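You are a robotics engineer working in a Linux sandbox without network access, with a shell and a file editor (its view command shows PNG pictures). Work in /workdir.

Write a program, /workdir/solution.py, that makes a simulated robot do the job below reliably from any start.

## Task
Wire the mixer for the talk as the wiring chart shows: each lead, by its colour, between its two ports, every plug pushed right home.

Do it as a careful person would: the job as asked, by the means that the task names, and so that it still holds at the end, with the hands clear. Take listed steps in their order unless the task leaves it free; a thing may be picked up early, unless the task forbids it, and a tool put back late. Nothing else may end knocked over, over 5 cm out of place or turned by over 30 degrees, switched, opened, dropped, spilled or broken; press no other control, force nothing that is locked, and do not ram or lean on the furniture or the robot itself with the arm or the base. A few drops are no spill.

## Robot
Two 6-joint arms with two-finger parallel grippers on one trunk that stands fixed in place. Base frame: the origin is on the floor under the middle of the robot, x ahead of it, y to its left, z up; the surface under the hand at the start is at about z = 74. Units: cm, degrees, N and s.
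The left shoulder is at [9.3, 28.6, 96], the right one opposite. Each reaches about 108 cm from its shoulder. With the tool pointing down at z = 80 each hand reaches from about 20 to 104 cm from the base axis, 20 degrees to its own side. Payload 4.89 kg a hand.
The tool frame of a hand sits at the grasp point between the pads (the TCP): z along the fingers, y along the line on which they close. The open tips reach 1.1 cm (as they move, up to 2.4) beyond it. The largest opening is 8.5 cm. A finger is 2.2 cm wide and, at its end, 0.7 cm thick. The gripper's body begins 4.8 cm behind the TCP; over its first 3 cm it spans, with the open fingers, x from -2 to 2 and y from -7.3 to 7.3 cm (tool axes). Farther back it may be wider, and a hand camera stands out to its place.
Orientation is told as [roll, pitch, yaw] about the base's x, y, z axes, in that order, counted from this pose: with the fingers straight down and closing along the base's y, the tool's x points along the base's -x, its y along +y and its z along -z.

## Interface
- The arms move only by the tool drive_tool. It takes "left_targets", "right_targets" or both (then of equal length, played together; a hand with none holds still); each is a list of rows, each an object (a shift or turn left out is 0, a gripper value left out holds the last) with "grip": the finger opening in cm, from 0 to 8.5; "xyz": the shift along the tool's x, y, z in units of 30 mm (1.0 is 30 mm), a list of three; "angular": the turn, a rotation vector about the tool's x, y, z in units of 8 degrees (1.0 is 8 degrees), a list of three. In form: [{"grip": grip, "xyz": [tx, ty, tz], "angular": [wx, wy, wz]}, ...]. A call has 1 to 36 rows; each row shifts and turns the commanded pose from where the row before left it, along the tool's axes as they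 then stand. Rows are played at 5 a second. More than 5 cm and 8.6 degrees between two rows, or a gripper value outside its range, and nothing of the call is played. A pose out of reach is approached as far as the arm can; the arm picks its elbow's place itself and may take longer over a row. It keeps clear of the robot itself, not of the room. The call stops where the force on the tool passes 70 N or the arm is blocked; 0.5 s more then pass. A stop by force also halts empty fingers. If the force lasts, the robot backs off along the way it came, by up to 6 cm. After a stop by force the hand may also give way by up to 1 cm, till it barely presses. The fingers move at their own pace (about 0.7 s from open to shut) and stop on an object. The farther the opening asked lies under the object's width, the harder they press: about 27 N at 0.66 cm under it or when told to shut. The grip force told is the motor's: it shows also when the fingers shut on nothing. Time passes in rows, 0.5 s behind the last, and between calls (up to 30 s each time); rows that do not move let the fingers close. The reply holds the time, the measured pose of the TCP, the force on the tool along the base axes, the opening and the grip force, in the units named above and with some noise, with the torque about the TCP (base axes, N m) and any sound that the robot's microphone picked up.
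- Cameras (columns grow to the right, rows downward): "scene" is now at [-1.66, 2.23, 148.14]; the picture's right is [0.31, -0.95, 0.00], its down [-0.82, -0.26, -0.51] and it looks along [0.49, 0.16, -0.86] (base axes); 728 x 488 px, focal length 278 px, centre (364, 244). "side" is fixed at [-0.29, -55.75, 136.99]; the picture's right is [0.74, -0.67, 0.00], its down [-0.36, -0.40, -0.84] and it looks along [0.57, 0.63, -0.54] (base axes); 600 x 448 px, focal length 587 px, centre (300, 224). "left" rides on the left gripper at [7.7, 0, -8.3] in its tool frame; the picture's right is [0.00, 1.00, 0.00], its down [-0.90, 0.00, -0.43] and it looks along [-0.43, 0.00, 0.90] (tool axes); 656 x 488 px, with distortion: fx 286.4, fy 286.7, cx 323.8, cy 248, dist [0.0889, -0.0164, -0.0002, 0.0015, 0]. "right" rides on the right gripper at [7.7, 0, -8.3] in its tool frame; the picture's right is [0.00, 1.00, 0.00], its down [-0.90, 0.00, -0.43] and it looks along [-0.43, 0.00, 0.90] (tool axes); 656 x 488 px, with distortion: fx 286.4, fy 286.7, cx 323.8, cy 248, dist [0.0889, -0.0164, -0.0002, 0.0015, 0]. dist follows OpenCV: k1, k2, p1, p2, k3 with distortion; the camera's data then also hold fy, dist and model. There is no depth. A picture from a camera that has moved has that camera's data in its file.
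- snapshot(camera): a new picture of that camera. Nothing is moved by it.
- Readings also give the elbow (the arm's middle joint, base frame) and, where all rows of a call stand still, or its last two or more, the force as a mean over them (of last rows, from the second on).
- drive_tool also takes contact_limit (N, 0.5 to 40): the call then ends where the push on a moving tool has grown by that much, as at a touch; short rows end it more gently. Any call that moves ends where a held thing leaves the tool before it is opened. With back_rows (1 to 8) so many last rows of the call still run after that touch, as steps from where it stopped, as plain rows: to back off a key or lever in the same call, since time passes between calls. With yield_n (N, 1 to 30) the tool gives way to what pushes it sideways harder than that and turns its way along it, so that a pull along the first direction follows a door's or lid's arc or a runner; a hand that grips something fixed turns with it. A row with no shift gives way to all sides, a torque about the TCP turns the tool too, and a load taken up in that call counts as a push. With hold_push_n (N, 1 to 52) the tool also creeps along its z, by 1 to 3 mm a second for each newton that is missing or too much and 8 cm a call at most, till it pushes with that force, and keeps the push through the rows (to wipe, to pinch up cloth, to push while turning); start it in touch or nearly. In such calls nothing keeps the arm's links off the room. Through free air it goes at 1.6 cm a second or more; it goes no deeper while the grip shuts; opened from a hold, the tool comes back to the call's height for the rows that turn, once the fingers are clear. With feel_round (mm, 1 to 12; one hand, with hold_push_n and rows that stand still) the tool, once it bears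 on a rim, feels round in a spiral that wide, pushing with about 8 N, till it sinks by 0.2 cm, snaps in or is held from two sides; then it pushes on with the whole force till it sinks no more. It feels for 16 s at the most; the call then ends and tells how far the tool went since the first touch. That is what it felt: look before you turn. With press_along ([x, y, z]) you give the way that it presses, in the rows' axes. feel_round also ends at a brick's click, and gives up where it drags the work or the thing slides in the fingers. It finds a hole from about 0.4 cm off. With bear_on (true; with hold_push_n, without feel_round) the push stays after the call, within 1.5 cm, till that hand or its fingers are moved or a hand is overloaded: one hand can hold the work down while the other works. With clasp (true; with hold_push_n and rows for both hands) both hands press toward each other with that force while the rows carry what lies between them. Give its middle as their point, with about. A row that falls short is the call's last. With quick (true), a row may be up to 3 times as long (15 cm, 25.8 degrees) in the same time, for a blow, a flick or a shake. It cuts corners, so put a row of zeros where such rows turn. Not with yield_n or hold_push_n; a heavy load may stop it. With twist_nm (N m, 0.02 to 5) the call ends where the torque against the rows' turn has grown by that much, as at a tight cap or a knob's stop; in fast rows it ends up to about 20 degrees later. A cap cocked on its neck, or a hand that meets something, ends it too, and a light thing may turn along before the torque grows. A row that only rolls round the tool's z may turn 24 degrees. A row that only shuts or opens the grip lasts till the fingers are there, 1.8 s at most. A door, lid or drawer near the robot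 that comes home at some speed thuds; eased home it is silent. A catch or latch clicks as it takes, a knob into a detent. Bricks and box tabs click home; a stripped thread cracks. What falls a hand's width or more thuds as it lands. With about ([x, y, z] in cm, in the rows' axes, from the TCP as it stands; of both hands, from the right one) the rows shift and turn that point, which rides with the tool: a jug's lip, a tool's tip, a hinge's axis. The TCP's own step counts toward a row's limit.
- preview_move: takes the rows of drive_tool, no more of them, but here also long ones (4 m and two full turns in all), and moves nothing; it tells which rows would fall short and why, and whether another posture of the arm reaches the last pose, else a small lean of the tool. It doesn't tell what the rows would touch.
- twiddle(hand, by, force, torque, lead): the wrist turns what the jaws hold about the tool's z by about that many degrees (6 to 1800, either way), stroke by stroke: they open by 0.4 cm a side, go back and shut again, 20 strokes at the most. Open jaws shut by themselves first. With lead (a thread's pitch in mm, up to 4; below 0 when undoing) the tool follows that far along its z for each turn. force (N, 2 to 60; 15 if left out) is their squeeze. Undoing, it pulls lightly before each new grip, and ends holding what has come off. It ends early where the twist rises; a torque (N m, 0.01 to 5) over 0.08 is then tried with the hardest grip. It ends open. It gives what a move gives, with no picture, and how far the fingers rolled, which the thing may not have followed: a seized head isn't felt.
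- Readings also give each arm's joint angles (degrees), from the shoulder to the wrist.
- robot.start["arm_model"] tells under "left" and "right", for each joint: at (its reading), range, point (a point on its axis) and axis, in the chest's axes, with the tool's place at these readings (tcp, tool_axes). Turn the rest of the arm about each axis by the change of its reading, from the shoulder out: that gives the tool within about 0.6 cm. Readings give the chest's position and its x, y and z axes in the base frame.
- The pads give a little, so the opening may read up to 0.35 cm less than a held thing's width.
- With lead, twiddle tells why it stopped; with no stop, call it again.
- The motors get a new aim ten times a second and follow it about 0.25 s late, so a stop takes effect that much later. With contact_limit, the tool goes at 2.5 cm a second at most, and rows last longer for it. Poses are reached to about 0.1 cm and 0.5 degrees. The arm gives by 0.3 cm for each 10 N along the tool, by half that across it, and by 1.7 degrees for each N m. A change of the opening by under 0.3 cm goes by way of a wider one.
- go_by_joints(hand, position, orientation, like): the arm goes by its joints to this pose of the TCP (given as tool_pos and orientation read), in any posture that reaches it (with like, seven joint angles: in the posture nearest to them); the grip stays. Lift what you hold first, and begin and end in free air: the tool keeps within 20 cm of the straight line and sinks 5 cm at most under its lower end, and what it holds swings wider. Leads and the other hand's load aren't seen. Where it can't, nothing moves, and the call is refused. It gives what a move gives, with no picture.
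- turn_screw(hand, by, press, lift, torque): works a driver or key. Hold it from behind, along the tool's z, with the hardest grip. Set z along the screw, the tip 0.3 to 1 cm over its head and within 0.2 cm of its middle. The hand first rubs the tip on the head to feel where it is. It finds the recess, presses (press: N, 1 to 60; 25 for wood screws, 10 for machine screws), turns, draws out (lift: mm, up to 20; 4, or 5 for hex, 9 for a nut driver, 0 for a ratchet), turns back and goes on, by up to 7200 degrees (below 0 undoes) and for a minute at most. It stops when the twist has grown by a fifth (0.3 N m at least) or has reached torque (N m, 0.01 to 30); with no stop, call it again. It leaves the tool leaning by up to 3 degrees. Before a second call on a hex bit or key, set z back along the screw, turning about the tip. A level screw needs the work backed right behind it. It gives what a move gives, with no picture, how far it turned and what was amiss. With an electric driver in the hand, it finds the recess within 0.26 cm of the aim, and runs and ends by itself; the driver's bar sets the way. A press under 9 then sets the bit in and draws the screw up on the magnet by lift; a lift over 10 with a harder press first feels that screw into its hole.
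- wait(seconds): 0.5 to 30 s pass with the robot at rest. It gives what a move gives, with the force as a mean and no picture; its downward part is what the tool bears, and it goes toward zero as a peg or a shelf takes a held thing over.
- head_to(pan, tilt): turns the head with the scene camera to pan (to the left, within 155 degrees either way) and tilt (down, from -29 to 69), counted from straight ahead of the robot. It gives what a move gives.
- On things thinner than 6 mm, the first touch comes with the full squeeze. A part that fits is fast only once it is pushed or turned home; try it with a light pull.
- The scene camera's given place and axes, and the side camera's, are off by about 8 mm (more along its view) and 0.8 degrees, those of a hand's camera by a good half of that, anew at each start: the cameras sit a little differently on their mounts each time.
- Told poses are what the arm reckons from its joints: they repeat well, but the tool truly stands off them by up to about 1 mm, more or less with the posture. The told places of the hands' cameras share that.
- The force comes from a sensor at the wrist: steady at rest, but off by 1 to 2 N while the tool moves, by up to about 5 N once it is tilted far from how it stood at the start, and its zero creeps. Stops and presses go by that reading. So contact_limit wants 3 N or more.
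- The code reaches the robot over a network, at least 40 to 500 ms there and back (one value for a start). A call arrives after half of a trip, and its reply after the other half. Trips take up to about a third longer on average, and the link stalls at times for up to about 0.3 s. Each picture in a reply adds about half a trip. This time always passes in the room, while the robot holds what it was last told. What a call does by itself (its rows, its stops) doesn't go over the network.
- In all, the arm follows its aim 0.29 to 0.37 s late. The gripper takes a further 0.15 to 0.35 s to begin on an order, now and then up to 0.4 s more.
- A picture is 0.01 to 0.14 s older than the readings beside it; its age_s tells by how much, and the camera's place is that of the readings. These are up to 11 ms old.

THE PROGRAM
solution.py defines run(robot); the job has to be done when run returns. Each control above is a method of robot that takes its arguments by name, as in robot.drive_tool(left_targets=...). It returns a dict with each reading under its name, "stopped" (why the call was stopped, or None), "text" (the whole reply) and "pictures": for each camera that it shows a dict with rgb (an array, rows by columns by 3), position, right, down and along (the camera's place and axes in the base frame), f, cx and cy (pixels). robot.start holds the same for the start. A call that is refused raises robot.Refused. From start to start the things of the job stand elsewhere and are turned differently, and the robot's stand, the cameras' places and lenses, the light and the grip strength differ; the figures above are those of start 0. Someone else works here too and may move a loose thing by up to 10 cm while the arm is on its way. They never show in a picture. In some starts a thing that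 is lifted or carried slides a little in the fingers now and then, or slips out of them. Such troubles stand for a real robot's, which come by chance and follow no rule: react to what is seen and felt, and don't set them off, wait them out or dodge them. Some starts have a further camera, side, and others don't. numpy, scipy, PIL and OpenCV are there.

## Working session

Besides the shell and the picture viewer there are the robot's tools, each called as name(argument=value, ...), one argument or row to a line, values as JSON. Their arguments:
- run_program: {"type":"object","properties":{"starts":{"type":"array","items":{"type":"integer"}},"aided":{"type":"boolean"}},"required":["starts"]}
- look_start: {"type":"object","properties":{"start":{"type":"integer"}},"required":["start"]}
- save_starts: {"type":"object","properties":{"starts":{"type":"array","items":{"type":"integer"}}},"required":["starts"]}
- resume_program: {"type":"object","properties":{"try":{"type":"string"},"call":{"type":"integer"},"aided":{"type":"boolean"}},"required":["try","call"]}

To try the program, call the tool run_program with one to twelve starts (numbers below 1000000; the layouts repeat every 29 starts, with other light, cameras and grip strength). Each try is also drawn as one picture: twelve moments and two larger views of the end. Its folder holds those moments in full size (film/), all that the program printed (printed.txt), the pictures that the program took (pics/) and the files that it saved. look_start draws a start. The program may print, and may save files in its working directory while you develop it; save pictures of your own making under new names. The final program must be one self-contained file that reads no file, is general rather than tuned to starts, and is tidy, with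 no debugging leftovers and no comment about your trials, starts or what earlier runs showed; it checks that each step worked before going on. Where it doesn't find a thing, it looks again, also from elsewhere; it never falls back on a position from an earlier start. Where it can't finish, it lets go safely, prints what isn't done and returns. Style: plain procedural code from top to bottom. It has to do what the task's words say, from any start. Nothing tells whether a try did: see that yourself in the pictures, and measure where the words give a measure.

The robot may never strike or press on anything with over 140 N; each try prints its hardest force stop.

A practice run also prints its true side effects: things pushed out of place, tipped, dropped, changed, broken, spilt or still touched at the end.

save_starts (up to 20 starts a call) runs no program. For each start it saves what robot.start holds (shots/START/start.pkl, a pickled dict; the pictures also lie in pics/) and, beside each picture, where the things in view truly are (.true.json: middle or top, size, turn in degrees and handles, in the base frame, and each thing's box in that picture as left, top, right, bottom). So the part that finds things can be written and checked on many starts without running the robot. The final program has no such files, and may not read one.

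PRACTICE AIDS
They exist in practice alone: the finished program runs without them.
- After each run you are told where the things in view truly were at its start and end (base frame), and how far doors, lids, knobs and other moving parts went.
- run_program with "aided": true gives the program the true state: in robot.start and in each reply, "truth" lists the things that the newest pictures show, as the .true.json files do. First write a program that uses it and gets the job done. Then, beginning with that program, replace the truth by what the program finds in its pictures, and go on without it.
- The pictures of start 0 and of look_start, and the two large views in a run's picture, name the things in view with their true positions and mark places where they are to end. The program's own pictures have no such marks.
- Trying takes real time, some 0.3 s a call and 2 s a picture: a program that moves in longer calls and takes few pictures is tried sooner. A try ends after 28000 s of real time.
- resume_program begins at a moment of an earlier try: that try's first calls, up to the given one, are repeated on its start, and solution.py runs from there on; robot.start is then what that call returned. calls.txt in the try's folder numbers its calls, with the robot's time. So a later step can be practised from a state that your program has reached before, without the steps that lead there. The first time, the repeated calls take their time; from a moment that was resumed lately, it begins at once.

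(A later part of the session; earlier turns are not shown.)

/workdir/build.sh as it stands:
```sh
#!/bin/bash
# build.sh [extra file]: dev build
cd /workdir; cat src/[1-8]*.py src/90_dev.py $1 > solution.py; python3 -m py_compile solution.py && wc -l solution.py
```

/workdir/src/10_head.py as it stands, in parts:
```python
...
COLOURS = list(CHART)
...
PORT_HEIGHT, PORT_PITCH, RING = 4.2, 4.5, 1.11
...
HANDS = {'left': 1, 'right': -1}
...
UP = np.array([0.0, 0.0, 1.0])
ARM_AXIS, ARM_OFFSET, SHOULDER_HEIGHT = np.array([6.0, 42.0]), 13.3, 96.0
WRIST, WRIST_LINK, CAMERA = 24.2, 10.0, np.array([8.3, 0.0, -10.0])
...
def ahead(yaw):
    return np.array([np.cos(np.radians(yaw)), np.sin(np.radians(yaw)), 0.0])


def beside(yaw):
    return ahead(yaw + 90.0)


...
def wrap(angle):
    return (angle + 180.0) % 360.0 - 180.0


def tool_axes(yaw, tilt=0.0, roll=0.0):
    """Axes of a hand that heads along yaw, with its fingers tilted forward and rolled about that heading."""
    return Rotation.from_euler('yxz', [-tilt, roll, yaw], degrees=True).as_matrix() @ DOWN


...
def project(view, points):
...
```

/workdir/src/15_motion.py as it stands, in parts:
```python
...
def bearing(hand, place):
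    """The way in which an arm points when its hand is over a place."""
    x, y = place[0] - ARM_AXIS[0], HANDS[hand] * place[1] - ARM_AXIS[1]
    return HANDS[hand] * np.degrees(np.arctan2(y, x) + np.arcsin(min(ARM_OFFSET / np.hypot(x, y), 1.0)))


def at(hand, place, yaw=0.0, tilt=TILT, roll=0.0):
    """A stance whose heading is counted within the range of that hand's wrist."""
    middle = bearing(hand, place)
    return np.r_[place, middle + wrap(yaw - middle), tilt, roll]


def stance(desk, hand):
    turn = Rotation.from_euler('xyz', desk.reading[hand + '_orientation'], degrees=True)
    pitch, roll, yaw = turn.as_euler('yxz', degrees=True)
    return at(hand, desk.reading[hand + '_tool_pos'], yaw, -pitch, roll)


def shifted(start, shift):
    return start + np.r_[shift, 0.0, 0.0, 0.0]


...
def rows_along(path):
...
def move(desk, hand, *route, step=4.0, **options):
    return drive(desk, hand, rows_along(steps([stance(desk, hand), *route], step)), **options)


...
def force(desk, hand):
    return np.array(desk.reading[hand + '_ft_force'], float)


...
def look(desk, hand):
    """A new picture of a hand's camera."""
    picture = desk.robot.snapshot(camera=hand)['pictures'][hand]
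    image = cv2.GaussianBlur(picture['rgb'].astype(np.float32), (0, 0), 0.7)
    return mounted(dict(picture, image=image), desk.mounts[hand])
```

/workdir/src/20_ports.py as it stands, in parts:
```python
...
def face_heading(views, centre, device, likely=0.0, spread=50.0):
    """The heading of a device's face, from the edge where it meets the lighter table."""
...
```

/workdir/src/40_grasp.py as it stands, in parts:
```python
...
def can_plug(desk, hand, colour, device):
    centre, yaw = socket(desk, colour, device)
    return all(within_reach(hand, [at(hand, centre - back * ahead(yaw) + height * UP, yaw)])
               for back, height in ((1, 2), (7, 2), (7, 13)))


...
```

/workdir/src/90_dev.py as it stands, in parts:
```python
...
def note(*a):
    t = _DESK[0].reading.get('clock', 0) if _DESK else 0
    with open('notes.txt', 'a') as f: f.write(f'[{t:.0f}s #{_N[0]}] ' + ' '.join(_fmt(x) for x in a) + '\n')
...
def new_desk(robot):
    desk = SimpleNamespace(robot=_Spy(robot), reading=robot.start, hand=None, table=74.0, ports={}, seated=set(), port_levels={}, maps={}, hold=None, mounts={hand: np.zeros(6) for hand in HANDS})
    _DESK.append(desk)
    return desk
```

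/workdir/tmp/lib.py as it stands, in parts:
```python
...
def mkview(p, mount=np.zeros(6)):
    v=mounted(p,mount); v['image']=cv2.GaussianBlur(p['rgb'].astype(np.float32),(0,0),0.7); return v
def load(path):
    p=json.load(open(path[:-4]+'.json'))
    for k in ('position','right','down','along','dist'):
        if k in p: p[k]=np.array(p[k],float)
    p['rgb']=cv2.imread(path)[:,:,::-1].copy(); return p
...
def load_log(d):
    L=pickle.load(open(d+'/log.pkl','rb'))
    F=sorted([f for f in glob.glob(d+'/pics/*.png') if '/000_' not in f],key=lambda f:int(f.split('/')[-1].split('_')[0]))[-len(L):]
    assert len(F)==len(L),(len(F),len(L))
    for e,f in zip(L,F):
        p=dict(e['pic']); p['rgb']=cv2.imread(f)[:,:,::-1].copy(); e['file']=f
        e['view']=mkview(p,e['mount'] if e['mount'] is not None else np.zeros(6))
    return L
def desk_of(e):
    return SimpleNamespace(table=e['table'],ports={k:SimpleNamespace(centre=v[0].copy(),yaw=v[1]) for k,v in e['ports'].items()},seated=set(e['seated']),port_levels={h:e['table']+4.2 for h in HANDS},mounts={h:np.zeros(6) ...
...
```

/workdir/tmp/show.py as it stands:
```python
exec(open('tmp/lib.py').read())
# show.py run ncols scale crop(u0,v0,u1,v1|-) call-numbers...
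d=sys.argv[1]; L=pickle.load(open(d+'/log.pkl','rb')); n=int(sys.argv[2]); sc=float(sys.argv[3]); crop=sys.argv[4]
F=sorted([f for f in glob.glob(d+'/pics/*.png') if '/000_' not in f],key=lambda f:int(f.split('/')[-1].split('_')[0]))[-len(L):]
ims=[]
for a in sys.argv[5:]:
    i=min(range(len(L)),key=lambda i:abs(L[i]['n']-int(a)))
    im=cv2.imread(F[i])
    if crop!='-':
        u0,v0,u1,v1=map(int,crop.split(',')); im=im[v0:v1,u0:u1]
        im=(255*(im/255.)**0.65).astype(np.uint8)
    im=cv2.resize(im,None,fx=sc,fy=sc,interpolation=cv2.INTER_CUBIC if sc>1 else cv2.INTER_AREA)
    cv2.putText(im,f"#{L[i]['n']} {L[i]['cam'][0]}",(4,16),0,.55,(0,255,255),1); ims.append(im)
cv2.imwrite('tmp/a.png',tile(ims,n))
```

View /workdir/tmp/a.png

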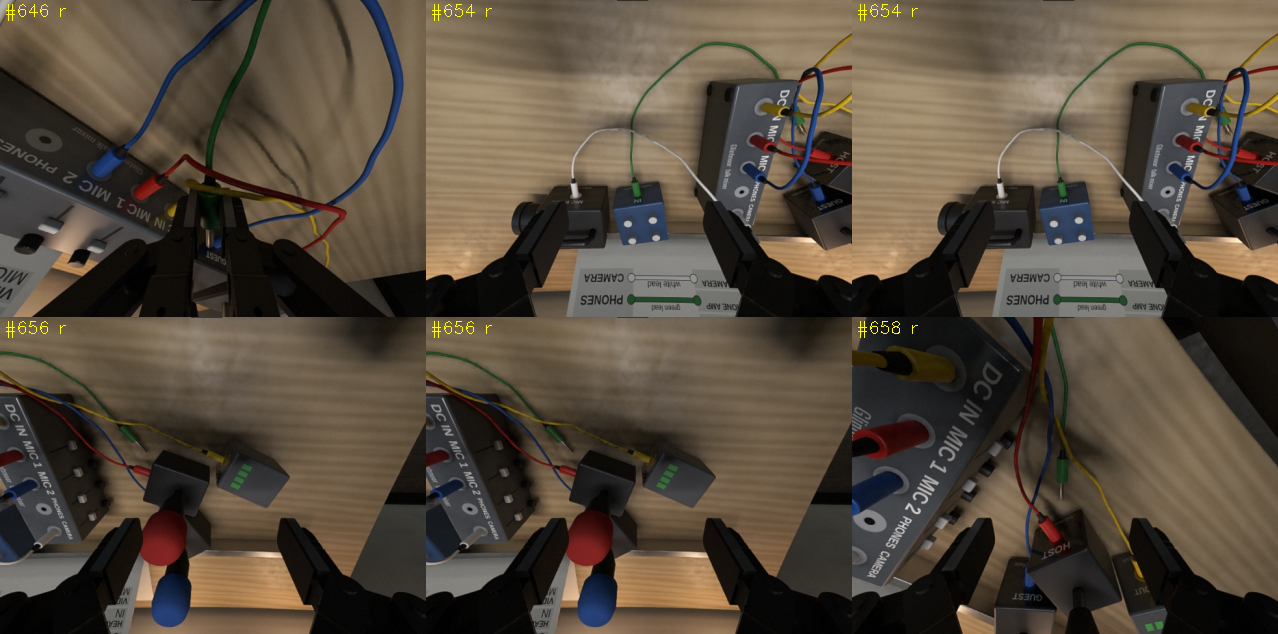

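```bash
cd /workdir && cat > tmp/r1.py <<'EOF'


def run(robot):
    desk = new_desk(robot)
    def shots():
        look(desk,'right')
        for cam in ('scene','side'):
            try: robot.snapshot(camera=cam)
            except Exception as e: pass
    robot.head_to(pan=0, tilt=62)
    shots()
    s=stance(desk,'right')
    for k in range(3):
        s=shifted(s,[0,-2*k,4])
        print(move(desk,'right',s,step=1.0,contact_limit=4.0), stance(desk,'right').round(1), force(desk,'right'))
        shots()
EOF
./build.sh tmp/r1.py; cut -c1-330 runs/013_start92/notes.txt | grep -v "inhand\|squeezed\| port " | head -50
```

```text
1238 solution.py
[71s #29] calibrate right [0.32, -0.18, 0.16] [-0.24, 0.06, 0.13] z 78.32 n {'mixer': 36, 'yellow': 1, 'red': 2, 'blue': 6, 'green': 7, 'white': 4} res 0.1 0.36
[71s #29] {'mixer': ([49.49, 7.52], 2.8), 'yellow': ([49.44, 47.0], 20.0), 'red': ([48.8, 37.33], -4.0), 'blue': ([50.04, 26.36], 0.0), 'green': ([49.53, -12.8], -2.0), 'white': ([49.65, -26.56], -4.5)}
[102s #46] calibrate left [0.05, 0.1, -0.73] [-0.3, 0.09, 0.11] z 78.22 n {'mixer': 41, 'yellow': 4, 'red': 4, 'blue': 8, 'green': 5, 'white': 2} res 0.09 0.32
[102s #46] {'mixer': ([49.38, 7.57], 2.8), 'yellow': ([49.67, 47.45], 23.5), 'red': ([48.69, 37.32], -4.0), 'blue': ([49.94, 26.4], 0.0), 'green': ([49.44, -12.76], -2.0), 'white': ([49.56, -26.47], -4.5)}
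[114s #50] search yellow [([38.2, -6.2], -104, 1.13), ([39.0, 46.0], 93, 1.05)]
[114s #50] search red [([26.1, -20.1], -93, 1.16), ([28.8, 32.4], 87, 1.11)]
[114s #50] search blue [([45.9, -13.5], -92, 1.13), ([46.1, 39.0], 88, 1.06)]
[114s #50] search blue [([45.9, -13.5], -92, 1.13), ([46.1, 39.0], 88, 1.06)]
[121s #52] inspect blue [46.09, 39.07, 74.62] 90.0 1.1100000143051147 clean True 0.0
[121s #52] shift blue [46.09, 39.07, 74.62] 90.0 to [35.59, 30.07, 74.62] 150.0
[136s #53] TROUBLE blue blue the right hand has no way to [45.0, 39.0, 86.0]
[146s #58] search blue [([46.1, -13.5], -88, 1.2), ([46.1, 39.0], 87, 1.06)]
[151s #60] inspect blue [46.09, 39.03, 74.62] 90.0 1.1200000047683716 clean True 0.0
[151s #60] shift blue [46.09, 39.03, 74.62] 90.0 to [35.59, 30.03, 74.62] 150.0
[163s #61] TROUBLE blue blue the right hand has no way to [45.0, 39.0, 86.0]
[172s #66] search blue [([46.1, -13.6], -90, 1.19), ([46.0, 39.0], 88, 1.06)]
[177s #68] inspect blue [46.06, 39.07, 74.62] 90.0 1.1200000047683716 clean True 0.0
[177s #68] shift blue [46.06, 39.07, 74.62] 90.0 to [35.56, 31.57, 74.62] 150.0
[191s #69] TROUBLE blue blue the right hand has no way to [45.0, 39.0, 86.0]
[201s #74] search blue [([46.0, -13.6], -90, 1.18), ([46.1, 38.9], 87, 1.05)]
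[206s #76] inspect blue [46.08, 39.0, 74.62] 90.0 1.1299999952316284 clean True 0.0
[206s #76] shift blue [46.08, 39.0, 74.62] 90.0 to [35.58, 30.0, 74.62] 150.0
[218s #77] TROUBLE blue blue the right hand has no way to [45.0, 39.0, 86.0]
[227s #82] search blue [([46.1, -13.6], -90, 1.19), ([46.1, 39.0], 87, 1.07)]
[232s #84] inspect blue [46.04, 39.02, 74.62] 90.0 1.1200000047683716 clean True 0.0
[232s #84] shift blue [46.04, 39.02, 74.62] 90.0 to [35.54, 31.52, 74.62] 150.0
[245s #85] TROUBLE blue blue the right hand has no way to [45.0, 39.0, 86.0]
[255s #90] search blue [([46.1, -13.6], -88, 1.16), ([46.1, 39.0], 88, 1.06)]
[261s #92] inspect blue [46.02, 39.02, 74.62] 91.5 1.1200000047683716 clean True 0.0
[261s #92] shift blue [46.02, 39.02, 74.62] 91.5 to [35.76, 29.75, 74.62] 151.5
[272s #93] TROUBLE blue blue the right hand has no way to [45.0, 39.0, 86.0]
[282s #98] search yellow [([38.4, -6.3], -104, 1.18), ([39.0, 45.9], 92, 1.11)]
[288s #100] inspect yellow [39.09, 45.92, 74.62] 94.5 1.1299999952316284 clean True 0.0
[304s #107] pick yellow left [39.15, 45.17, 76.67, 94.5, 15.0, 0.0] above -0.06 width 1.12 F [0.4, 0.3, 0.0] 14.4 hold [-0.17, 0.0, 2.17]
[339s #128] yellow yellow (0.0, 0.0) home -1.52:-0(0,0)[0.05,0.03] -1.31:0(-0,0)[-0.03,-0.08] -1.10:1(0,1)[0.02,0.02] -1.02:-0(0,1)[-0.01,-0.02] -0.87:2(2,1)[0.01,-0.03] -0.75:3(-0,2)[-0.01,-0.02] -0.60:6(0,2) -0.60:6(0,2) -0.55:7(-1,4) -0.55:8(2,6) -0.43:11(1,7) -0.21:10(1,7) -0.08 SNAP 12 turned [-0.13, -0.1, -0.1]
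[353s #137] search red [([26.1, -20.2], -93, 1.14), ([28.8, 32.4], 87, 1.12)]
[361s #141] search red [([26.1, -20.2], -93, 1.18), ([28.8, 32.4], 87, 1.12)]
[368s #145] search red [([26.1, -20.1], -92, 1.13), ([28.7, 32.4], 87, 1.13)]
[376s #149] search red [([26.0, -20.2], -93, 1.14), ([28.7, 32.4], 88, 1.09)]
[384s #153] search red [([26.1, -20.1], -93, 1.17), ([28.8, 32.4], 87, 1.09)]
[391s #157] search red [([26.0, -20.2], -93, 1.18), ([28.8, 32.4], 87, 1.1)]
[395s #159] search yellow [([38.2, 2.0], -80, 1.21)]
[401s #161] inspect yellow [38.25, 2.02, 74.62] -79.5 1.2100000381469727 clean True 0.0
[418s #168] pick yellow left [38.11, 2.77, 76.67, -79.5, 15.0, 0.0] above -0.06 width 1.12 F [0.0, -0.1, 0.3] 14.4 hold [-0.13, -0.0, 2.26]
[455s #188] yellow mixer (0.0, 0.0) home -1.53:-0(0,0)[-0.01,-0.04] -1.30:0(0,-0)[0.00,-0.01] -1.18:1(-1,-0)[-0.01,-0.03] -0.95:0(-0,0)[0.02,0.11] -0.80:2(0,1)[-0.00,-0.06] -0.69:3(0,0) -0.62:5(2,1) -0.50:6(-0,1) -0.45:9(0,4)[-13] -0.37:11(2,4) -0.33:12(-1,6) -0.02 SNAP 11 turned [-0.25, 0.1, 0.1]
[468s #196] search red [([26.1, -20.2], -93, 1.19), ([28.8, 32.4], 87, 1.09)]
[477s #199] inspect red [26.18, -20.32, 74.62] -93.0 1.1799999475479126 clean True 0.0
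[491s #206] pick red right [26.22, -19.6, 76.67, -93.0, 15.0, 0.0] above -0.06 width 1.4 F [0.5, -0.7, -0.1] 10.1 hold [-0.15, -0.0, 2.01]
[544s #235] red mixer (0.0, 0.0) home -3.46:-0(0,0)[0.07,-0.02] -3.28:-0(-0,-0)[-0.02,0.01] -3.10:-0(-0,-0)[-0.02,-0.01] -2.99:-0(0,-1)[0.01,-0.04] -2.78:0(-0,0)[0.03,-0.04] -2.56:-0(0,-0) -2.46:-0(-0,-1) -2.18:0(0,0) -1.88:2(-1,0) -1.58:3(-1,2) -1.36:3(1,1) -1.16:4(-1,0) -1.07:6(0,3) -1.00:9(-1,3) -0.94:11(-1,3) -0.72:9(-0,2) -
[562s #247] search blue [([46.1, -13.7], -88, 1.18), ([46.1, 39.0], 88, 1.06)]
```

resume_program(
  try="013_start91",
  call=652,
  aided=true,
)

```text
start 91: the program ran to its end; ended at 1200 s after 16 calls; force stops 0; side effects: td yellow lead is still touched; td red lead is still touched; picture: runs/014_start91/film.png
truly, at the start (base frame, cm): yellow lead middle [42.0, -7.7, 74.3]; yellow plug middle [42.4, 18.6, 74.6], turned 175.0 degrees; yellow plug middle [41.5, -34.1, 74.6], turned 7.0 degrees; red lead middle [25.2, -14.8, 74.3]; red plug middle [25.0, 12.6, 74.7], turned -146.0 degrees; red plug middle [25.3, -42.2, 74.7], turned -72.0 degrees; blue lead middle [47.2, -5.3, 74.3]; blue plug middle [47.0, 22.1, 74.7], turned -158.0 degrees; blue plug middle [47.3, -32.7, 74.7], turned -5.0 degrees; green lead middle [35.5, -19.9, 74.3]; green plug middle [33.6, 7.4, 74.7], turned -165.0 degrees; green plug middle [37.2, -47.3, 74.7], turned -168.0 degrees; white lead middle [33.0, -6.4, 74.3]; white plug middle [31.6, 20.2, 74.6], turned -174.0 degrees; white plug middle [34.3, -32.9, 74.6], turned -171.0 degrees; guest microphone middle [54.1, 11.4, 84.6], turned -83.0 degrees
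truly, at the end (base frame, cm): yellow lead middle [37.3, 9.4, 81.8]; yellow plug middle [43.9, 30.7, 78.4], turned -156.0 degrees; yellow plug middle [47.1, 1.2, 78.6], turned -75.0 degrees; red lead middle [37.5, 7.5, 82.1]; red plug middle [50.4, 23.0, 78.3], turned -34.0 degrees; red plug middle [48.4, -3.1, 78.3], turned -19.0 degrees; blue lead middle [34.9, 0.2, 79.3]; blue plug middle [48.6, 10.6, 78.3], turned 51.0 degrees; blue plug middle [48.6, -7.6, 78.3], turned 170.0 degrees; green lead middle [30.1, -18.2, 75.0]; green plug middle [36.0, -0.3, 74.7], turned -53.0 degrees; green plug middle [49.2, -26.7, 78.3], turned -146.0 degrees; white lead middle [35.8, -29.6, 76.0]; white plug middle [48.1, -16.7, 78.3], turned 80.0 degrees; white plug middle [49.0, -42.1, 78.3], turned 148.0 degrees; talk mixer middle [54.2, -7.4, 78.5], turned -88.0 degrees
stopped in row 4 (right hand): the force on the tool changed by as much as was asked; the commanded pose now lies on the row's line, as far along as the tool got [34.7 -1.6 85.8 51.5 14.8 -0.1] [ 0.4 -0.8  0. ]
stopped in row 4 (right hand): the force on the tool changed by as much as was asked; the commanded pose now lies on the row's line, as far along as the tool got [34.7 -2.5 87.7 51.3 14.9 -0.2] [ 2.5  1.2 -1.3]
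stopped in row 2 (right hand): the force on the tool changed by as much as was asked; the commanded pose now lies on the row's line, as far along as the tool got [34.8 -2.7 88.1 51.3 15.  -0.2] [ 4.   1.6 -2.1]
```

```bash
cd /workdir && ls runs/014_start91/pics; python3 - <<'EOF'
import cv2,glob,numpy as np
F=sorted(glob.glob('runs/014_start91/pics/*.png'))
R=[f for f in F if 'right' in f and '000_' not in f][-4:]; S=[f for f in F if 'side' in f and '000_' not in f][-4:] or [f for f in F if 'scene' in f and '000_' not in f][-4:]
print(R,S)
g=lambda im:(255*(im/255.)**0.65).astype(np.uint8)
a=np.hstack([cv2.resize(g(cv2.imread(f)),(600,448)) for f in (R[0],R[-1])]); b=np.hstack([cv2.resize(g(cv2.imread(f)),(600,448)) for f in (S[0],S[-1])])
cv2.imwrite('tmp/a.png',np.vstack([a,b]))
EOF
```

```text
712_right.json
712_right.png
713_scene.json
713_scene.png
714_side.json
714_side.png
716_right.json
716_right.png
717_scene.json
717_scene.png
718_side.json
718_side.png
720_right.json
720_right.png
721_scene.json
721_scene.png
722_side.json
722_side.png
724_right.json
724_right.png
725_scene.json
725_scene.png
726_side.json
726_side.png
['runs/014_start91/pics/712_right.png', 'runs/014_start91/pics/716_right.png', 'runs/014_start91/pics/720_right.png', 'runs/014_start91/pics/724_right.png'] ['runs/014_start91/pics/714_side.png', 'runs/014_start91/pics/718_side.png', 'runs/014_start91/pics/722_side.png', 'runs/014_start91/pics/726_side.png']
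```

View /workdir/tmp/a.png

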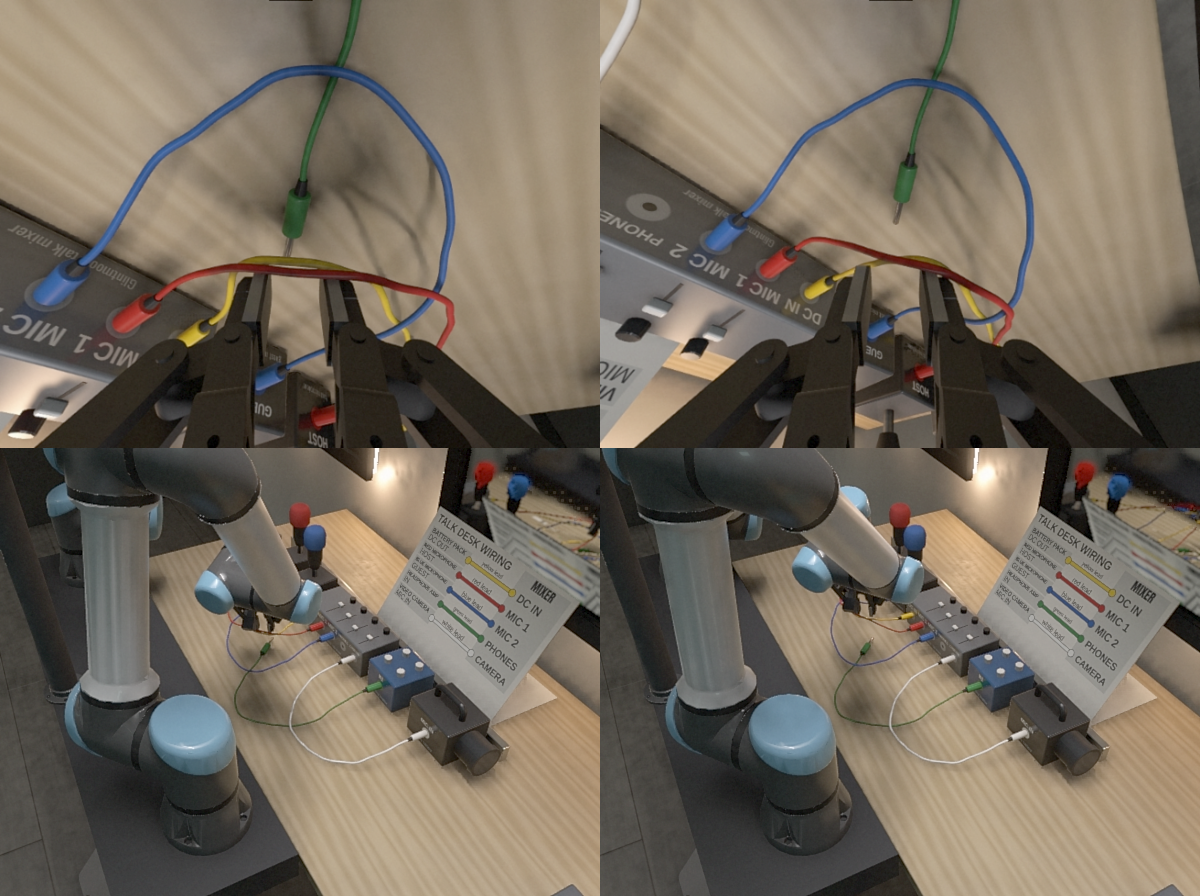

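```bash
cd /workdir && python3 - <<'EOF'
import cv2,glob,numpy as np
g=lambda im:(255*(im/255.)**0.55).astype(np.uint8)
a=np.hstack([cv2.resize(g(cv2.imread(f'runs/014_start91/pics/{n}_right.png'))[250:430,200:520],None,fx=2,fy=2,interpolation=cv2.INTER_CUBIC) for n in (712,724)])
b=np.hstack([cv2.resize(g(cv2.imread(f'runs/014_start91/pics/{n}_side.png'))[130:220,200:360],None,fx=4,fy=4,interpolation=cv2.INTER_CUBIC) for n in (714,726)])
cv2.imwrite('tmp/a.png',np.vstack([a,b]))
EOF
cut -c1-700 runs/013_start90/notes.txt | grep -v "squeezed\| search " | grep -B4 -A1 "TROUBLE"
```

```text
[237s #125] port yellow yellow [60.14, 42.69, 78.23] -20.87 moved [-0.02, -0.13, -0.11]
[243s #127] inhand yellow left raw [1.26, 0.5, 1.5, -1.0] clear [0.3199999928474426, 0.41999998688697815] change [-0.02, 0.06, -0.01, 1.22]
[252s #135] yellow yellow (0.0, 0.0) missed -1.44:-0(0,0)[0.03,-0.02] -1.29:-0(1,-0)[0.05,-0.05] -1.14:0(0,-1)[-0.02,0.08] -0.94:0(1,0)[0.07,-0.03] -0.83:2(3,-1)[0.04,-0.07] -0.70:4(3,1)[0.08,-0.06] -0.66:7(2,1) turned [0.24, -0.48, -0.1]
[288s #174] yellow yellow (0.0, 0.22) stuck -1.49:-0(0,0)[0.06,-0.03] -1.33:1(0,-0)[0.02,-0.01] -1.10:1(0,-0)[0.02,-0.01] -0.99:1(0,-0)[-0.05,-0.03] -0.83:1(-1,-1)[0.01,0.02] -0.73:5(-1,-2)[-0.04,-0.06] -0.59:5(-1,-3)[-19] -0.52:6(-1,-2)[-21] -0.52:8(-1,-0)[-16] -0.51:9(1,2)[-20] -0.49:11(-2,4) -0.24:10(-3,3)[-17] -0.23:10(-0,3) -0.23:13(-1,6)[-18] -0.07:11(-1,4) -0.07:13(-1,6) 0.26:8(-3,3) 0.26:10(-0,5)[-15] 0.32:14(-2,5) 0.35:14(-2,2)[-20] 0.40:15(1,3)[-16] 0.46:13(-1,4)[-13] 0.54:13(-2,4) 0.57:14(0,3) 0.62:13(-2,4)[-22] 0.68:14(1,3)[-19] 0.73:14(-1,2)[-17] 0.77:14(-0,1)[-25] 0.85:13(-0,1)[-23] 0.87:15(-1,3)[-22] 0.85:16(0,5)[-14] 0.87:17(-0,8) 0.92:19(-2,8) 0.94:19(-1,9)[-14] 0.96:20(-2,1
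[295s #180] TROUBLE yellow yellow the yellow plug did not go home
[315s #191] inspect yellow [50.75, 41.25, 74.63] -25.5 1.159999966621399 clean True 0.0
--
[397s #256] yellow yellow (0.2, -0.12) missed -1.48:-0(0,0)[-0.01,-0.07] -1.29:0(-0,-0)[0.02,0.02] -1.19:1(0,0)[-0.03,-0.05] -0.97:1(-0,0)[-0.04,0.03] -0.81:2(-2,1)[-0.05,0.06] -0.69:4(-2,2)[-13] -0.66:6(-2,3) turned [0.03, 0.0, 0.19]
[405s #265] yellow yellow (-0.2, -0.12) missed -1.49:-0(0,0)[-0.03,-0.04] -1.30:1(1,0)[0.01,0.07] -1.21:0(1,0)[0.01,-0.06] -0.98:0(1,0)[-0.04,-0.05] -0.81:2(1,0)[-0.01,0.07] -0.78:5(1,-0)[-0.02,0.04] -0.76:11(1,3)[-0.01,0.03] turned [0.03, 0.8, -0.19]
[414s #274] yellow yellow (0.0, 0.44) missed -1.47:-0(0,0)[0.03,0.06] -1.38:-0(1,0)[0.05,0.05] -1.14:-0(1,1)[-0.03,-0.05] -0.99:-0(0,0)[0.00,-0.00] -0.88:1(0,1)[0.01,-0.00] -0.82:6(0,1)[-0.03,-0.05] -0.83:9(-1,0)[-0.03,-0.05] turned [0.0, -0.6, 0.1]
[422s #282] yellow yellow (0.0, -0.44) missed -1.52:-0(0,0)[-0.08,0.01] -1.32:0(-1,-0)[0.06,0.00] -1.20:0(-1,-0)[-0.05,0.02] -1.00:1(-1,0)[-0.01,0.02] -0.86:2(-1,-0)[0.03,-0.01] -0.84:7(-1,1)[0.03,-0.01] turned [0.0, -0.2, -0.29]
[423s #283] TROUBLE yellow yellow the yellow plug did not go home
[443s #294] inspect yellow [52.4, 39.59, 74.63] -28.5 1.159999966621399 clean True 0.0
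--
[1120s #699] inspect green [42.45, 19.68, 74.63] 87.0 1.0199999809265137 clean False 1.5399999618530273
[1120s #699] shift green [42.45, 19.68, 74.63] 87.0 to [33.47, 20.15, 74.63] 87.0
[1133s #706] pick green left [42.52, 20.98, 76.47, 87.0, 0.0, 0.0] above 0.29 width 1.4 F [0.7, 1.0, 1.0] 8.5 hold [1.34, -0.0, 2.06]
[1139s #709] stopped stopped in row 5 (left hand): the force on the tool changed by as much as was asked; the commanded pose now lies on the row's line, as far along as the tool got [39.75, 21.21, 80.06, 87.3, 0.1, 0.1] [3.5, 0.1, -0.1]
[1139s #709] TROUBLE green mixer the green lead is caught
[1141s #711] stopped stopped in row 1 (left hand): the force on the tool changed by as much as was asked; the commanded pose now lies on the row's line, as far along as the tool got [39.55, 21.14, 80.09, 87.4, 0.1, 0.1] [3.7, 0.4, 0.9]
[1157s #720] inspect green [40.02, 19.86, 74.63] 76.5 0.9200000166893005 clean False 1.2599999904632568
[1157s #720] shift green [40.02, 19.86, 74.63] 76.5 to [34.19, 21.26, 74.63] 76.5
[1165s #724] above 1.35
[1165s #724] TROUBLE green mixer the fingers came down on something at the green plug
[1175s #731] drag green [36.6, 4.78, 74.63] 82.5199966430664 -15.28 [-7.28, -6.86, 0.0]
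```

View /workdir/tmp/a.png

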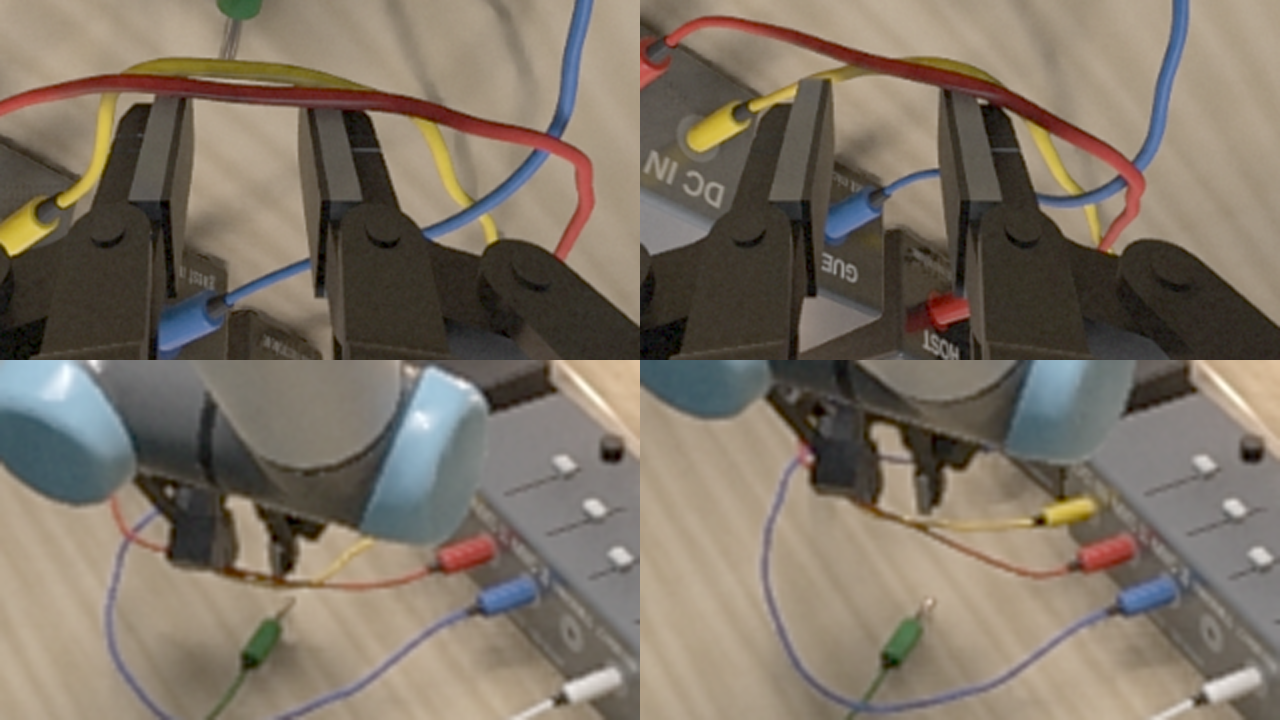

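```bash
cd /workdir && grep -n "calibrate\|'mixer'\| port yellow yellow" runs/013_start90/notes.txt | cut -c1-260; ls shots | head -40 | tr '\n' ' '; python3 - <<'EOF'
exec(open('tmp/lib.py').read())
L=load_log('runs/013_start90')
for e in L[:30]:
    t=[x for x in e['truth'] or [] if 'battery' in x['name']]
    if t: print(e['n'],e['cam'],{k:v for k,v in t[0].items() if k not in ('box',)}); break
print([e['n'] for e in L[:40]])
EOF
python3 tmp/show.py runs/013_start90 3 0.65 - 8 10 40 42 125 227
```

```text
1:[62s #28] calibrate right [-0.02, -0.01, -0.73] [0.1, 0.11, -0.03] z 78.33 n {'mixer': 37, 'yellow': 2, 'red': 4, 'blue': 6, 'green': 7, 'white': 4} res 0.17 0.65
2:[62s #28] {'mixer': ([59.56, 3.81], 0.2), 'yellow': ([60.16, 42.82], -29.0), 'red': ([57.43, 32.64], 2.0), 'blue': ([60.91, 22.02], 0.0), 'green': ([60.44, -16.37], 7.5), 'white': ([59.92, -31.18], -4.0)}
3:[89s #45] calibrate left [-0.09, 0.09, -0.16] [0.03, -0.07, -0.51] z 78.23 n {'mixer': 41, 'yellow': 1, 'red': 5, 'blue': 8, 'green': 6, 'white': 2} res 0.2 0.67
4:[89s #45] {'mixer': ([59.63, 3.86], 0.1), 'yellow': ([60.16, 42.82], -29.0), 'red': ([57.59, 32.67], 2.0), 'blue': ([61.02, 22.03], 0.0), 'green': ([60.48, -16.26], 7.5), 'white': ([59.93, -31.12], -4.0)}
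23:[237s #125] port yellow yellow [60.14, 42.69, 78.23] -20.87 moved [-0.02, -0.13, -0.11]
32:[340s #202] port yellow yellow [60.68, 42.06, 78.23] -7.48 moved [0.54, -0.63, 0.0]
48:[469s #305] port yellow yellow [60.73, 42.17, 78.23] 0.1 moved [0.05, 0.1, 0.0]
0 1 10 11 12 13 14 15 16 17 18 19 2 20 21 22 23 24 25 26 27 28 3 4 5 6 7 8 9 125 left {'name': 'battery pack', 'centre': [65.2, 42.9, 78.4], 'size': [7.0, 10.0, 8.8], 'yaw': -87.0, 'tilt': 0, 'foot_top_z': [74.0, 82.8]}
[5, 7, 10, 12, 14, 16, 18, 20, 22, 24, 26, 28, 31, 33, 35, 37, 39, 41, 43, 45, 47, 49, 51, 68, 79, 81, 110, 112, 114, 125, 127, 181, 189, 191, 202, 204, 284, 292, 294, 305]
```

View /workdir/tmp/a.png

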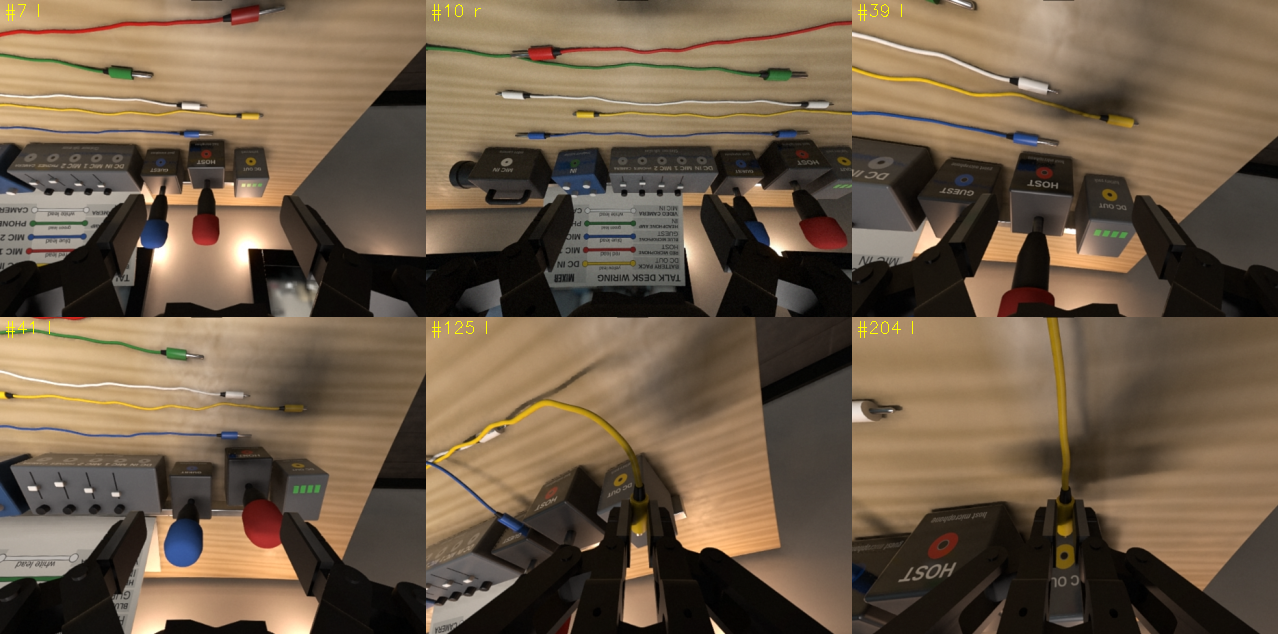

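```bash
cd /workdir && cat > tmp/t12.py <<'EOF'
exec(open('tmp/lib.py').read())
NAME={'yellow':'battery pack','red':'host microphone','blue':'guest microphone','green':'headphone amplifier','white':'video camera','mixer':'talk mixer'}
def load_survey(d):
    L=pickle.load(open(d+'/log.pkl','rb'))
    F=sorted([f for f in glob.glob(d+'/pics/*.png') if '/000_' not in f],key=lambda f:int(f.split('/')[-1].split('_')[0]))[-len(L):]
    k=next(i for i,e in enumerate(L) if e['cam']=='left' and np.any(e['mount']!=0))
    mounts={'left':L[k]['mount'],'right':next((e['mount'] for e in L if e['cam']=='right' and np.any(e['mount']!=0)),np.zeros(6))}
    views=[];truth={}
    for e,f in list(zip(L,F))[:k]:
        p=dict(e['pic']); p['rgb']=cv2.imread(f)[:,:,::-1].copy()
        views.append(mkview(p,mounts[e['cam']]))
        for t in e['truth'] or []: truth.setdefault(t['name'],t)
    return desk_of(L[k]),views,truth
def frontal(views, port):
    foot = port.centre - PORT_HEIGHT * UP
    def merit(view):
        line = foot - view['eye']
        u, v = project(view, foot)
        inside = line @ view['axes'][2] > 0 and abs(u - view['cx']) < 0.9 * view['f'] and 20 < v < view['cy'] + 0.16 * view['fy']
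        return inside * (line[0] - 0.5 * abs(line[1])) / (line @ line)
    return sorted(views, key=merit)[-4:]
if __name__=='__main__':
  for d in sorted(glob.glob('runs/00[789]*')+glob.glob('runs/013*')):
    try: desk,views,truth=load_survey(d)
    except Exception as e: print(d,'skip',e); continue
    out=[]
    for c in COLOURS:
        port=desk.ports[c]; ty=wrap(truth[NAME[c]]['yaw']+90) if NAME[c] in truth else np.nan
        y=face_heading(frontal(views,port),port.centre,c)
        out.append(f'{ty:5.1f}: {port.yaw-ty:5.1f} {y-ty:5.1f}')
    print(d[5:],' | '.join(out))
EOF
python3 tmp/t12.py
```

```text
007_start59   nan:   nan   nan |  -5.0:   2.0   0.5 |  -4.0:   2.2   0.0 |   0.0:  -2.0  -0.5 |   1.0:   0.0   0.5
007_start60   nan:   nan   nan |  -7.0:   3.0   1.5 |   1.0:   1.5   1.0 |   0.0:  -0.8   0.5 |  -2.0:   0.0  -0.5
runs/007_start62 skip 
runs/007_start65 skip 
runs/007_start71 skip 
runs/007_start78 skip 
008_start59   nan:   nan   nan |  -5.0:   0.5   0.5 |  -4.0:   0.5   0.5 |   0.0:   0.0   0.0 |   1.0:   0.5   0.0
008_start65  18.0:   0.0   0.0 |  -4.0:   0.0   0.0 |   1.0:   0.0   0.5 |   1.0:  -0.5   0.0 |   0.0:   0.0   0.5
009_start59   nan:   nan   nan |  -5.0:   0.0   0.0 |  -4.0:   0.5   0.5 |   0.0:  -0.5   0.0 |   1.0:   0.5   0.5
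009_start65  18.0:   0.5   1.0 |  -4.0:   0.0   0.0 |   1.0:   0.0   0.0 |   1.0:  -0.5  -0.5 |   0.0:  -0.5  -0.5
009_start87   nan:   nan   nan |   6.0:   0.0  -0.5 |   9.0:   0.0   0.0 |   4.0:  -0.5  -0.5 |   0.0:   0.5   0.5
009_start89   nan:   nan   nan |  -7.0:   0.5   0.5 |   1.0:   0.5   0.5 |   0.0:   0.0   0.0 |  -2.0:   0.5   0.5
013_start90   nan:   nan   nan |   2.0:   0.0   0.0 |   0.0:   0.0   0.0 |   7.0:   0.5   0.5 |  -4.0:   0.0   0.0
013_start91  22.0:   0.0   0.0 |   nan:   nan   nan |   7.0:   0.0   0.0 |  -1.0:   0.0   0.0 |   0.0:   0.0   0.0
013_start92   nan:   nan   nan |  -4.0:   0.0   0.0 |   0.0:   0.0   0.0 |  -2.0:   0.0   0.0 |  -4.0:  -0.5  -0.5
013_start93   3.0:   0.0   0.0 |   0.0:  -0.5   0.0 |   0.0:   0.0   0.0 |   0.0:   0.0   0.0 |  -4.0:   0.0  -0.5
```

```bash
cd /workdir && cat > tmp/t13.py <<'EOF'
exec(open('tmp/lib.py').read())
NAME={'yellow':'battery pack','red':'host microphone','blue':'guest microphone','green':'headphone amplifier','white':'video camera','mixer':'talk mixer'}
def layout(n):
    T={}
    for f in glob.glob(f'shots/{n}/**/*.true.json',recursive=True):
        j=json.load(open(f)); j=j if isinstance(j,list) else j.get('things',j)
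        for t in j: T.setdefault(t['name']+(str(np.round(t['centre'])) if t['name'].endswith('plug') else ''),t)
    desk=SimpleNamespace(table=74.0,ports={},seated=set(),hand=None)
    for c,nm in NAME.items():
        if nm not in T: continue
        t=T[nm]; yaw=wrap(t['yaw']+90); ctr=np.array(t['centre'],float)
        p=ctr-5*ahead(yaw)+(3.2*beside(yaw) if c=='white' else 0); p[2]=78.2
        desk.ports[c]=SimpleNamespace(centre=p,yaw=yaw)
    return desk,T
if __name__=='__main__':
  for n in range(29):
    desk,T=layout(n)
    out=[]
    for c in COLOURS:
        for dev in (c,'mixer'):
            if dev in desk.ports:
                h=''.join(hand[0] for hand in HANDS if can_plug(desk,hand,c,dev))
                out.append((h or '--').ljust(2))
            else: out.append('? ')
    print(n,' '.join(out),{c[0]:desk.ports[c].centre[:2].round().tolist() for c in ('yellow','red','blue','white') if c in desk.ports})
  st=pickle.load(open('shots/0/start.pkl','rb')); print([ (j['range']) for j in st['arm_model']['left']['joints']] if 'joints' in st['arm_model']['left'] else st['arm_model']['left'])
EOF
python3 tmp/t13.py
```

```text
0 ?  ?  ?  ?  ?  ?  lr ?  ?  ?  {}
1 ?  ?  ?  ?  ?  ?  ?  ?  lr ?  {'w': [58.0, -35.0]}
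2 ?  ?  lr ?  ?  ?  ?  ?  ?  ?  {'r': [59.0, 33.0]}
3 ?  ?  ?  ?  ?  ?  ?  ?  lr ?  {'w': [60.0, -31.0]}
4 ?  ?  lr ?  ?  ?  ?  ?  ?  ?  {'r': [51.0, 23.0]}
5 ?  ?  -- ?  ?  ?  ?  ?  ?  ?  {'r': [49.0, 37.0]}
6 ?  ?  ?  ?  lr ?  ?  ?  ?  ?  {'b': [61.0, 12.0]}
7 ?  ?  ?  ?  lr ?  ?  ?  ?  ?  {'b': [56.0, 22.0]}
8 ?  ?  ?  ?  ?  ?  lr ?  ?  ?  {}
9 ?  ?  lr ?  ?  ?  ?  ?  ?  ?  {'r': [53.0, 27.0]}
10 ?  ?  ?  ?  ?  ?  lr ?  ?  ?  {}
11 ?  ?  ?  ?  ?  ?  lr ?  ?  ?  {}
12 ?  ?  ?  ?  lr ?  ?  ?  ?  ?  {'b': [49.0, 7.0]}
13 ?  ?  ?  ?  lr ?  ?  ?  ?  ?  {'b': [58.0, 17.0]}
14 ?  ?  lr ?  ?  ?  ?  ?  ?  ?  {'r': [55.0, 32.0]}
15 ?  ?  ?  ?  l  ?  ?  ?  ?  ?  {'b': [48.0, 23.0]}
16 ?  ?  lr ?  ?  ?  ?  ?  ?  ?  {'r': [53.0, 22.0]}
17 ?  ?  ?  ?  lr ?  ?  ?  ?  ?  {'b': [61.0, 12.0]}
18 ?  ?  lr ?  ?  ?  ?  ?  ?  ?  {'r': [58.0, 33.0]}
19 ?  ?  ?  ?  ?  ?  ?  ?  lr ?  {'w': [59.0, -35.0]}
20 ?  ?  ?  ?  lr ?  ?  ?  ?  ?  {'b': [50.0, 16.0]}
21 ?  ?  ?  ?  ?  ?  ?  ?  ?  ?  {}
22 ?  ?  l  ?  ?  ?  ?  ?  ?  ?  {'r': [59.0, 37.0]}
23 ?  ?  ?  ?  lr ?  ?  ?  ?  ?  {'b': [61.0, 11.0]}
24 ?  ?  ?  ?  ?  ?  ?  ?  r  ?  {'w': [50.0, -39.0]}
25 ?  ?  ?  ?  ?  ?  lr ?  ?  ?  {}
26 ?  ?  lr ?  ?  ?  ?  ?  ?  ?  {'r': [54.0, 28.0]}
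27 ?  ?  ?  ?  ?  ?  ?  ?  lr ?  {'w': [60.0, -30.0]}
28 ?  ?  ?  ?  lr ?  ?  ?  ?  ?  {'b': [56.0, 7.0]}
{'at': [-14.04, 15.21, 0.0, 82.54, 97.77, 90.0, -14.05], 'range': [[-170.0, 170.0], [-95.0, 112.0], [0.0, 0.0], [2.0, 164.0], [-66.0, 273.0], [-170.0, 170.0], [-175.0, 175.0]], 'point': [[6.0, 42.0, 0.0], [9.35, 28.61, 0.0], [9.35, 28.61, 0.0], [16.99, 44.03, 41.01], [54.67, 53.45, 35.72], [57.75, 41.13, 35.72], [67.46, 43.56, 25.73]], 'axis': [[0.0, 0.0, -1.0], [-0.2427, 0.9701, 0.0], [0.0, 0.0, 0.0], [-0.2427, 0.9701, 0.0], [0.2427, -0.9701, 0.0], [0.9701, 0.2427, 0.0003], [-0.0003, -0.0001, 1.0]], 'slides': [False, False, False, False, False, False, False], 'tcp': [67.46, 43.56, 11.52], 'tool_axes': [[-1.0, 0.0002, -0.0003], [0.0002, 1.0, 0.0001], [0.0003, 0.0001, -1.0]]}
```

```bash
cd /workdir && cat > tmp/r1.py <<'EOF'


def model(hand, step):
    fingers = tool_axes(*step[3:])[:, 2]
    wrist = step[:3] - WRIST * fingers
    way = bearing(hand, wrist)
    outward = (wrist[:2] - ARM_AXIS * [1, HANDS[hand]]) @ ahead(way)[:2]
    lean = np.arctan2(fingers @ ahead(way), -fingers[2])
    return outward, np.hypot(outward - WRIST_LINK * np.cos(lean), wrist[2] - SHOULDER_HEIGHT - WRIST_LINK * np.sin(lean))


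def run(robot):
    import re
    desk = new_desk(robot)
    for hand in HANDS:
        s = HANDS[hand]
        move(desk, hand, at(hand, [52, s*40, 100], 0, 0))
        for y, z, yaw, tilt, roll in ((37,80.3,0,15,0),(44,80.3,0,15,0),(44,80.3,25,15,0),(30,80.3,0,15,0),(37,91,0,15,0),(39,76.7,90,15,0),(39,76.7,90,0,0),(39,76.7,-90,0,0),(39,76.7,90,0,-15),(39,76.7,90,0,-24),(39,76.7,-90,0,24),(50,76.7,90,0,0),(50,76.7,90,15,0),(25,76.7,90,15,0),(40,88,90,0,0)):
            route = [stance(desk, hand)] + [at(hand, [x, s*y, z], s*yaw, tilt, s*roll) for x in np.arange(52, 21, -1.0)]
            r = robot.preview_move(**{hand + '_targets': rows_along(route)})
            t = r['text']
            m = re.search(r'rows? (\d+)', t)
            k = int(m.group(1)) if m else len(route) - 1
            note(hand, (y, z, yaw, tilt, roll), 'x', route[k][0], np.array(model(hand, route[k])), t[:230].replace('\n', ' '))
        move(desk, hand, at(hand, [30, s*58, 105], 0, 0))
EOF
./build.sh tmp/r1.py
```

```text
1247 solution.py
```

run_program(
  starts=[92],
  aided=true,
)

```text
start 92: the program ran to its end; ended at 19 s after 34 calls; force stops 0; side effects: none; picture: runs/015_start92/film.png
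truly, at the start (base frame, cm): yellow lead middle [40.2, 19.7, 74.3]; yellow plug middle [39.1, 46.0, 74.6], turned 155.0 degrees; yellow plug middle [38.3, -6.4, 74.6], turned -12.0 degrees; red lead middle [27.4, 6.2, 74.3]; red plug middle [28.8, 33.5, 74.7], turned -154.0 degrees; red plug middle [26.0, -21.2, 74.7], turned -115.0 degrees; blue lead middle [46.1, 12.7, 74.3]; blue plug middle [46.1, 40.1, 74.7], turned -159.0 degrees; blue plug middle [46.0, -14.7, 74.7], turned -5.0 degrees; green lead middle [35.7, -3.6, 74.3]; green plug middle [29.9, 23.2, 74.7], turned -157.0 degrees; green plug middle [41.4, -30.4, 74.7], turned -157.0 degrees; white lead middle [42.8, 5.2, 74.3]; white plug middle [43.2, 31.8, 74.6], turned -177.0 degrees; white plug middle [42.2, -21.4, 74.6], turned 178.0 degrees; wiring chart middle [74.3, -5.8, 87.3], turned -90.0 degrees
truly, at the end (base frame, cm): yellow lead middle [40.2, 19.7, 74.3]; yellow plug middle [39.1, 46.0, 74.6], turned 155.0 degrees; yellow plug middle [38.3, -6.4, 74.6], turned -12.0 degrees; red lead middle [27.4, 6.2, 74.3]; red plug middle [28.8, 33.5, 74.7], turned -154.0 degrees; red plug middle [26.0, -21.2, 74.7], turned -115.0 degrees; blue lead middle [46.1, 12.7, 74.3]; blue plug middle [46.1, 40.1, 74.7], turned -159.0 degrees; blue plug middle [46.0, -14.7, 74.7], turned -5.0 degrees; green lead middle [35.7, -3.6, 74.3]; green plug middle [29.9, 23.2, 74.7], turned -157.0 degrees; green plug middle [41.4, -30.4, 74.7], turned -157.0 degrees; white lead middle [42.8, 5.2, 74.3]; white plug middle [43.2, 31.8, 74.6], turned -177.0 degrees; white plug middle [42.2, -21.4, 74.6], turned 178.0 degrees; label middle [39.8, -70.0, 81.5], turned -90.0 degrees
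```

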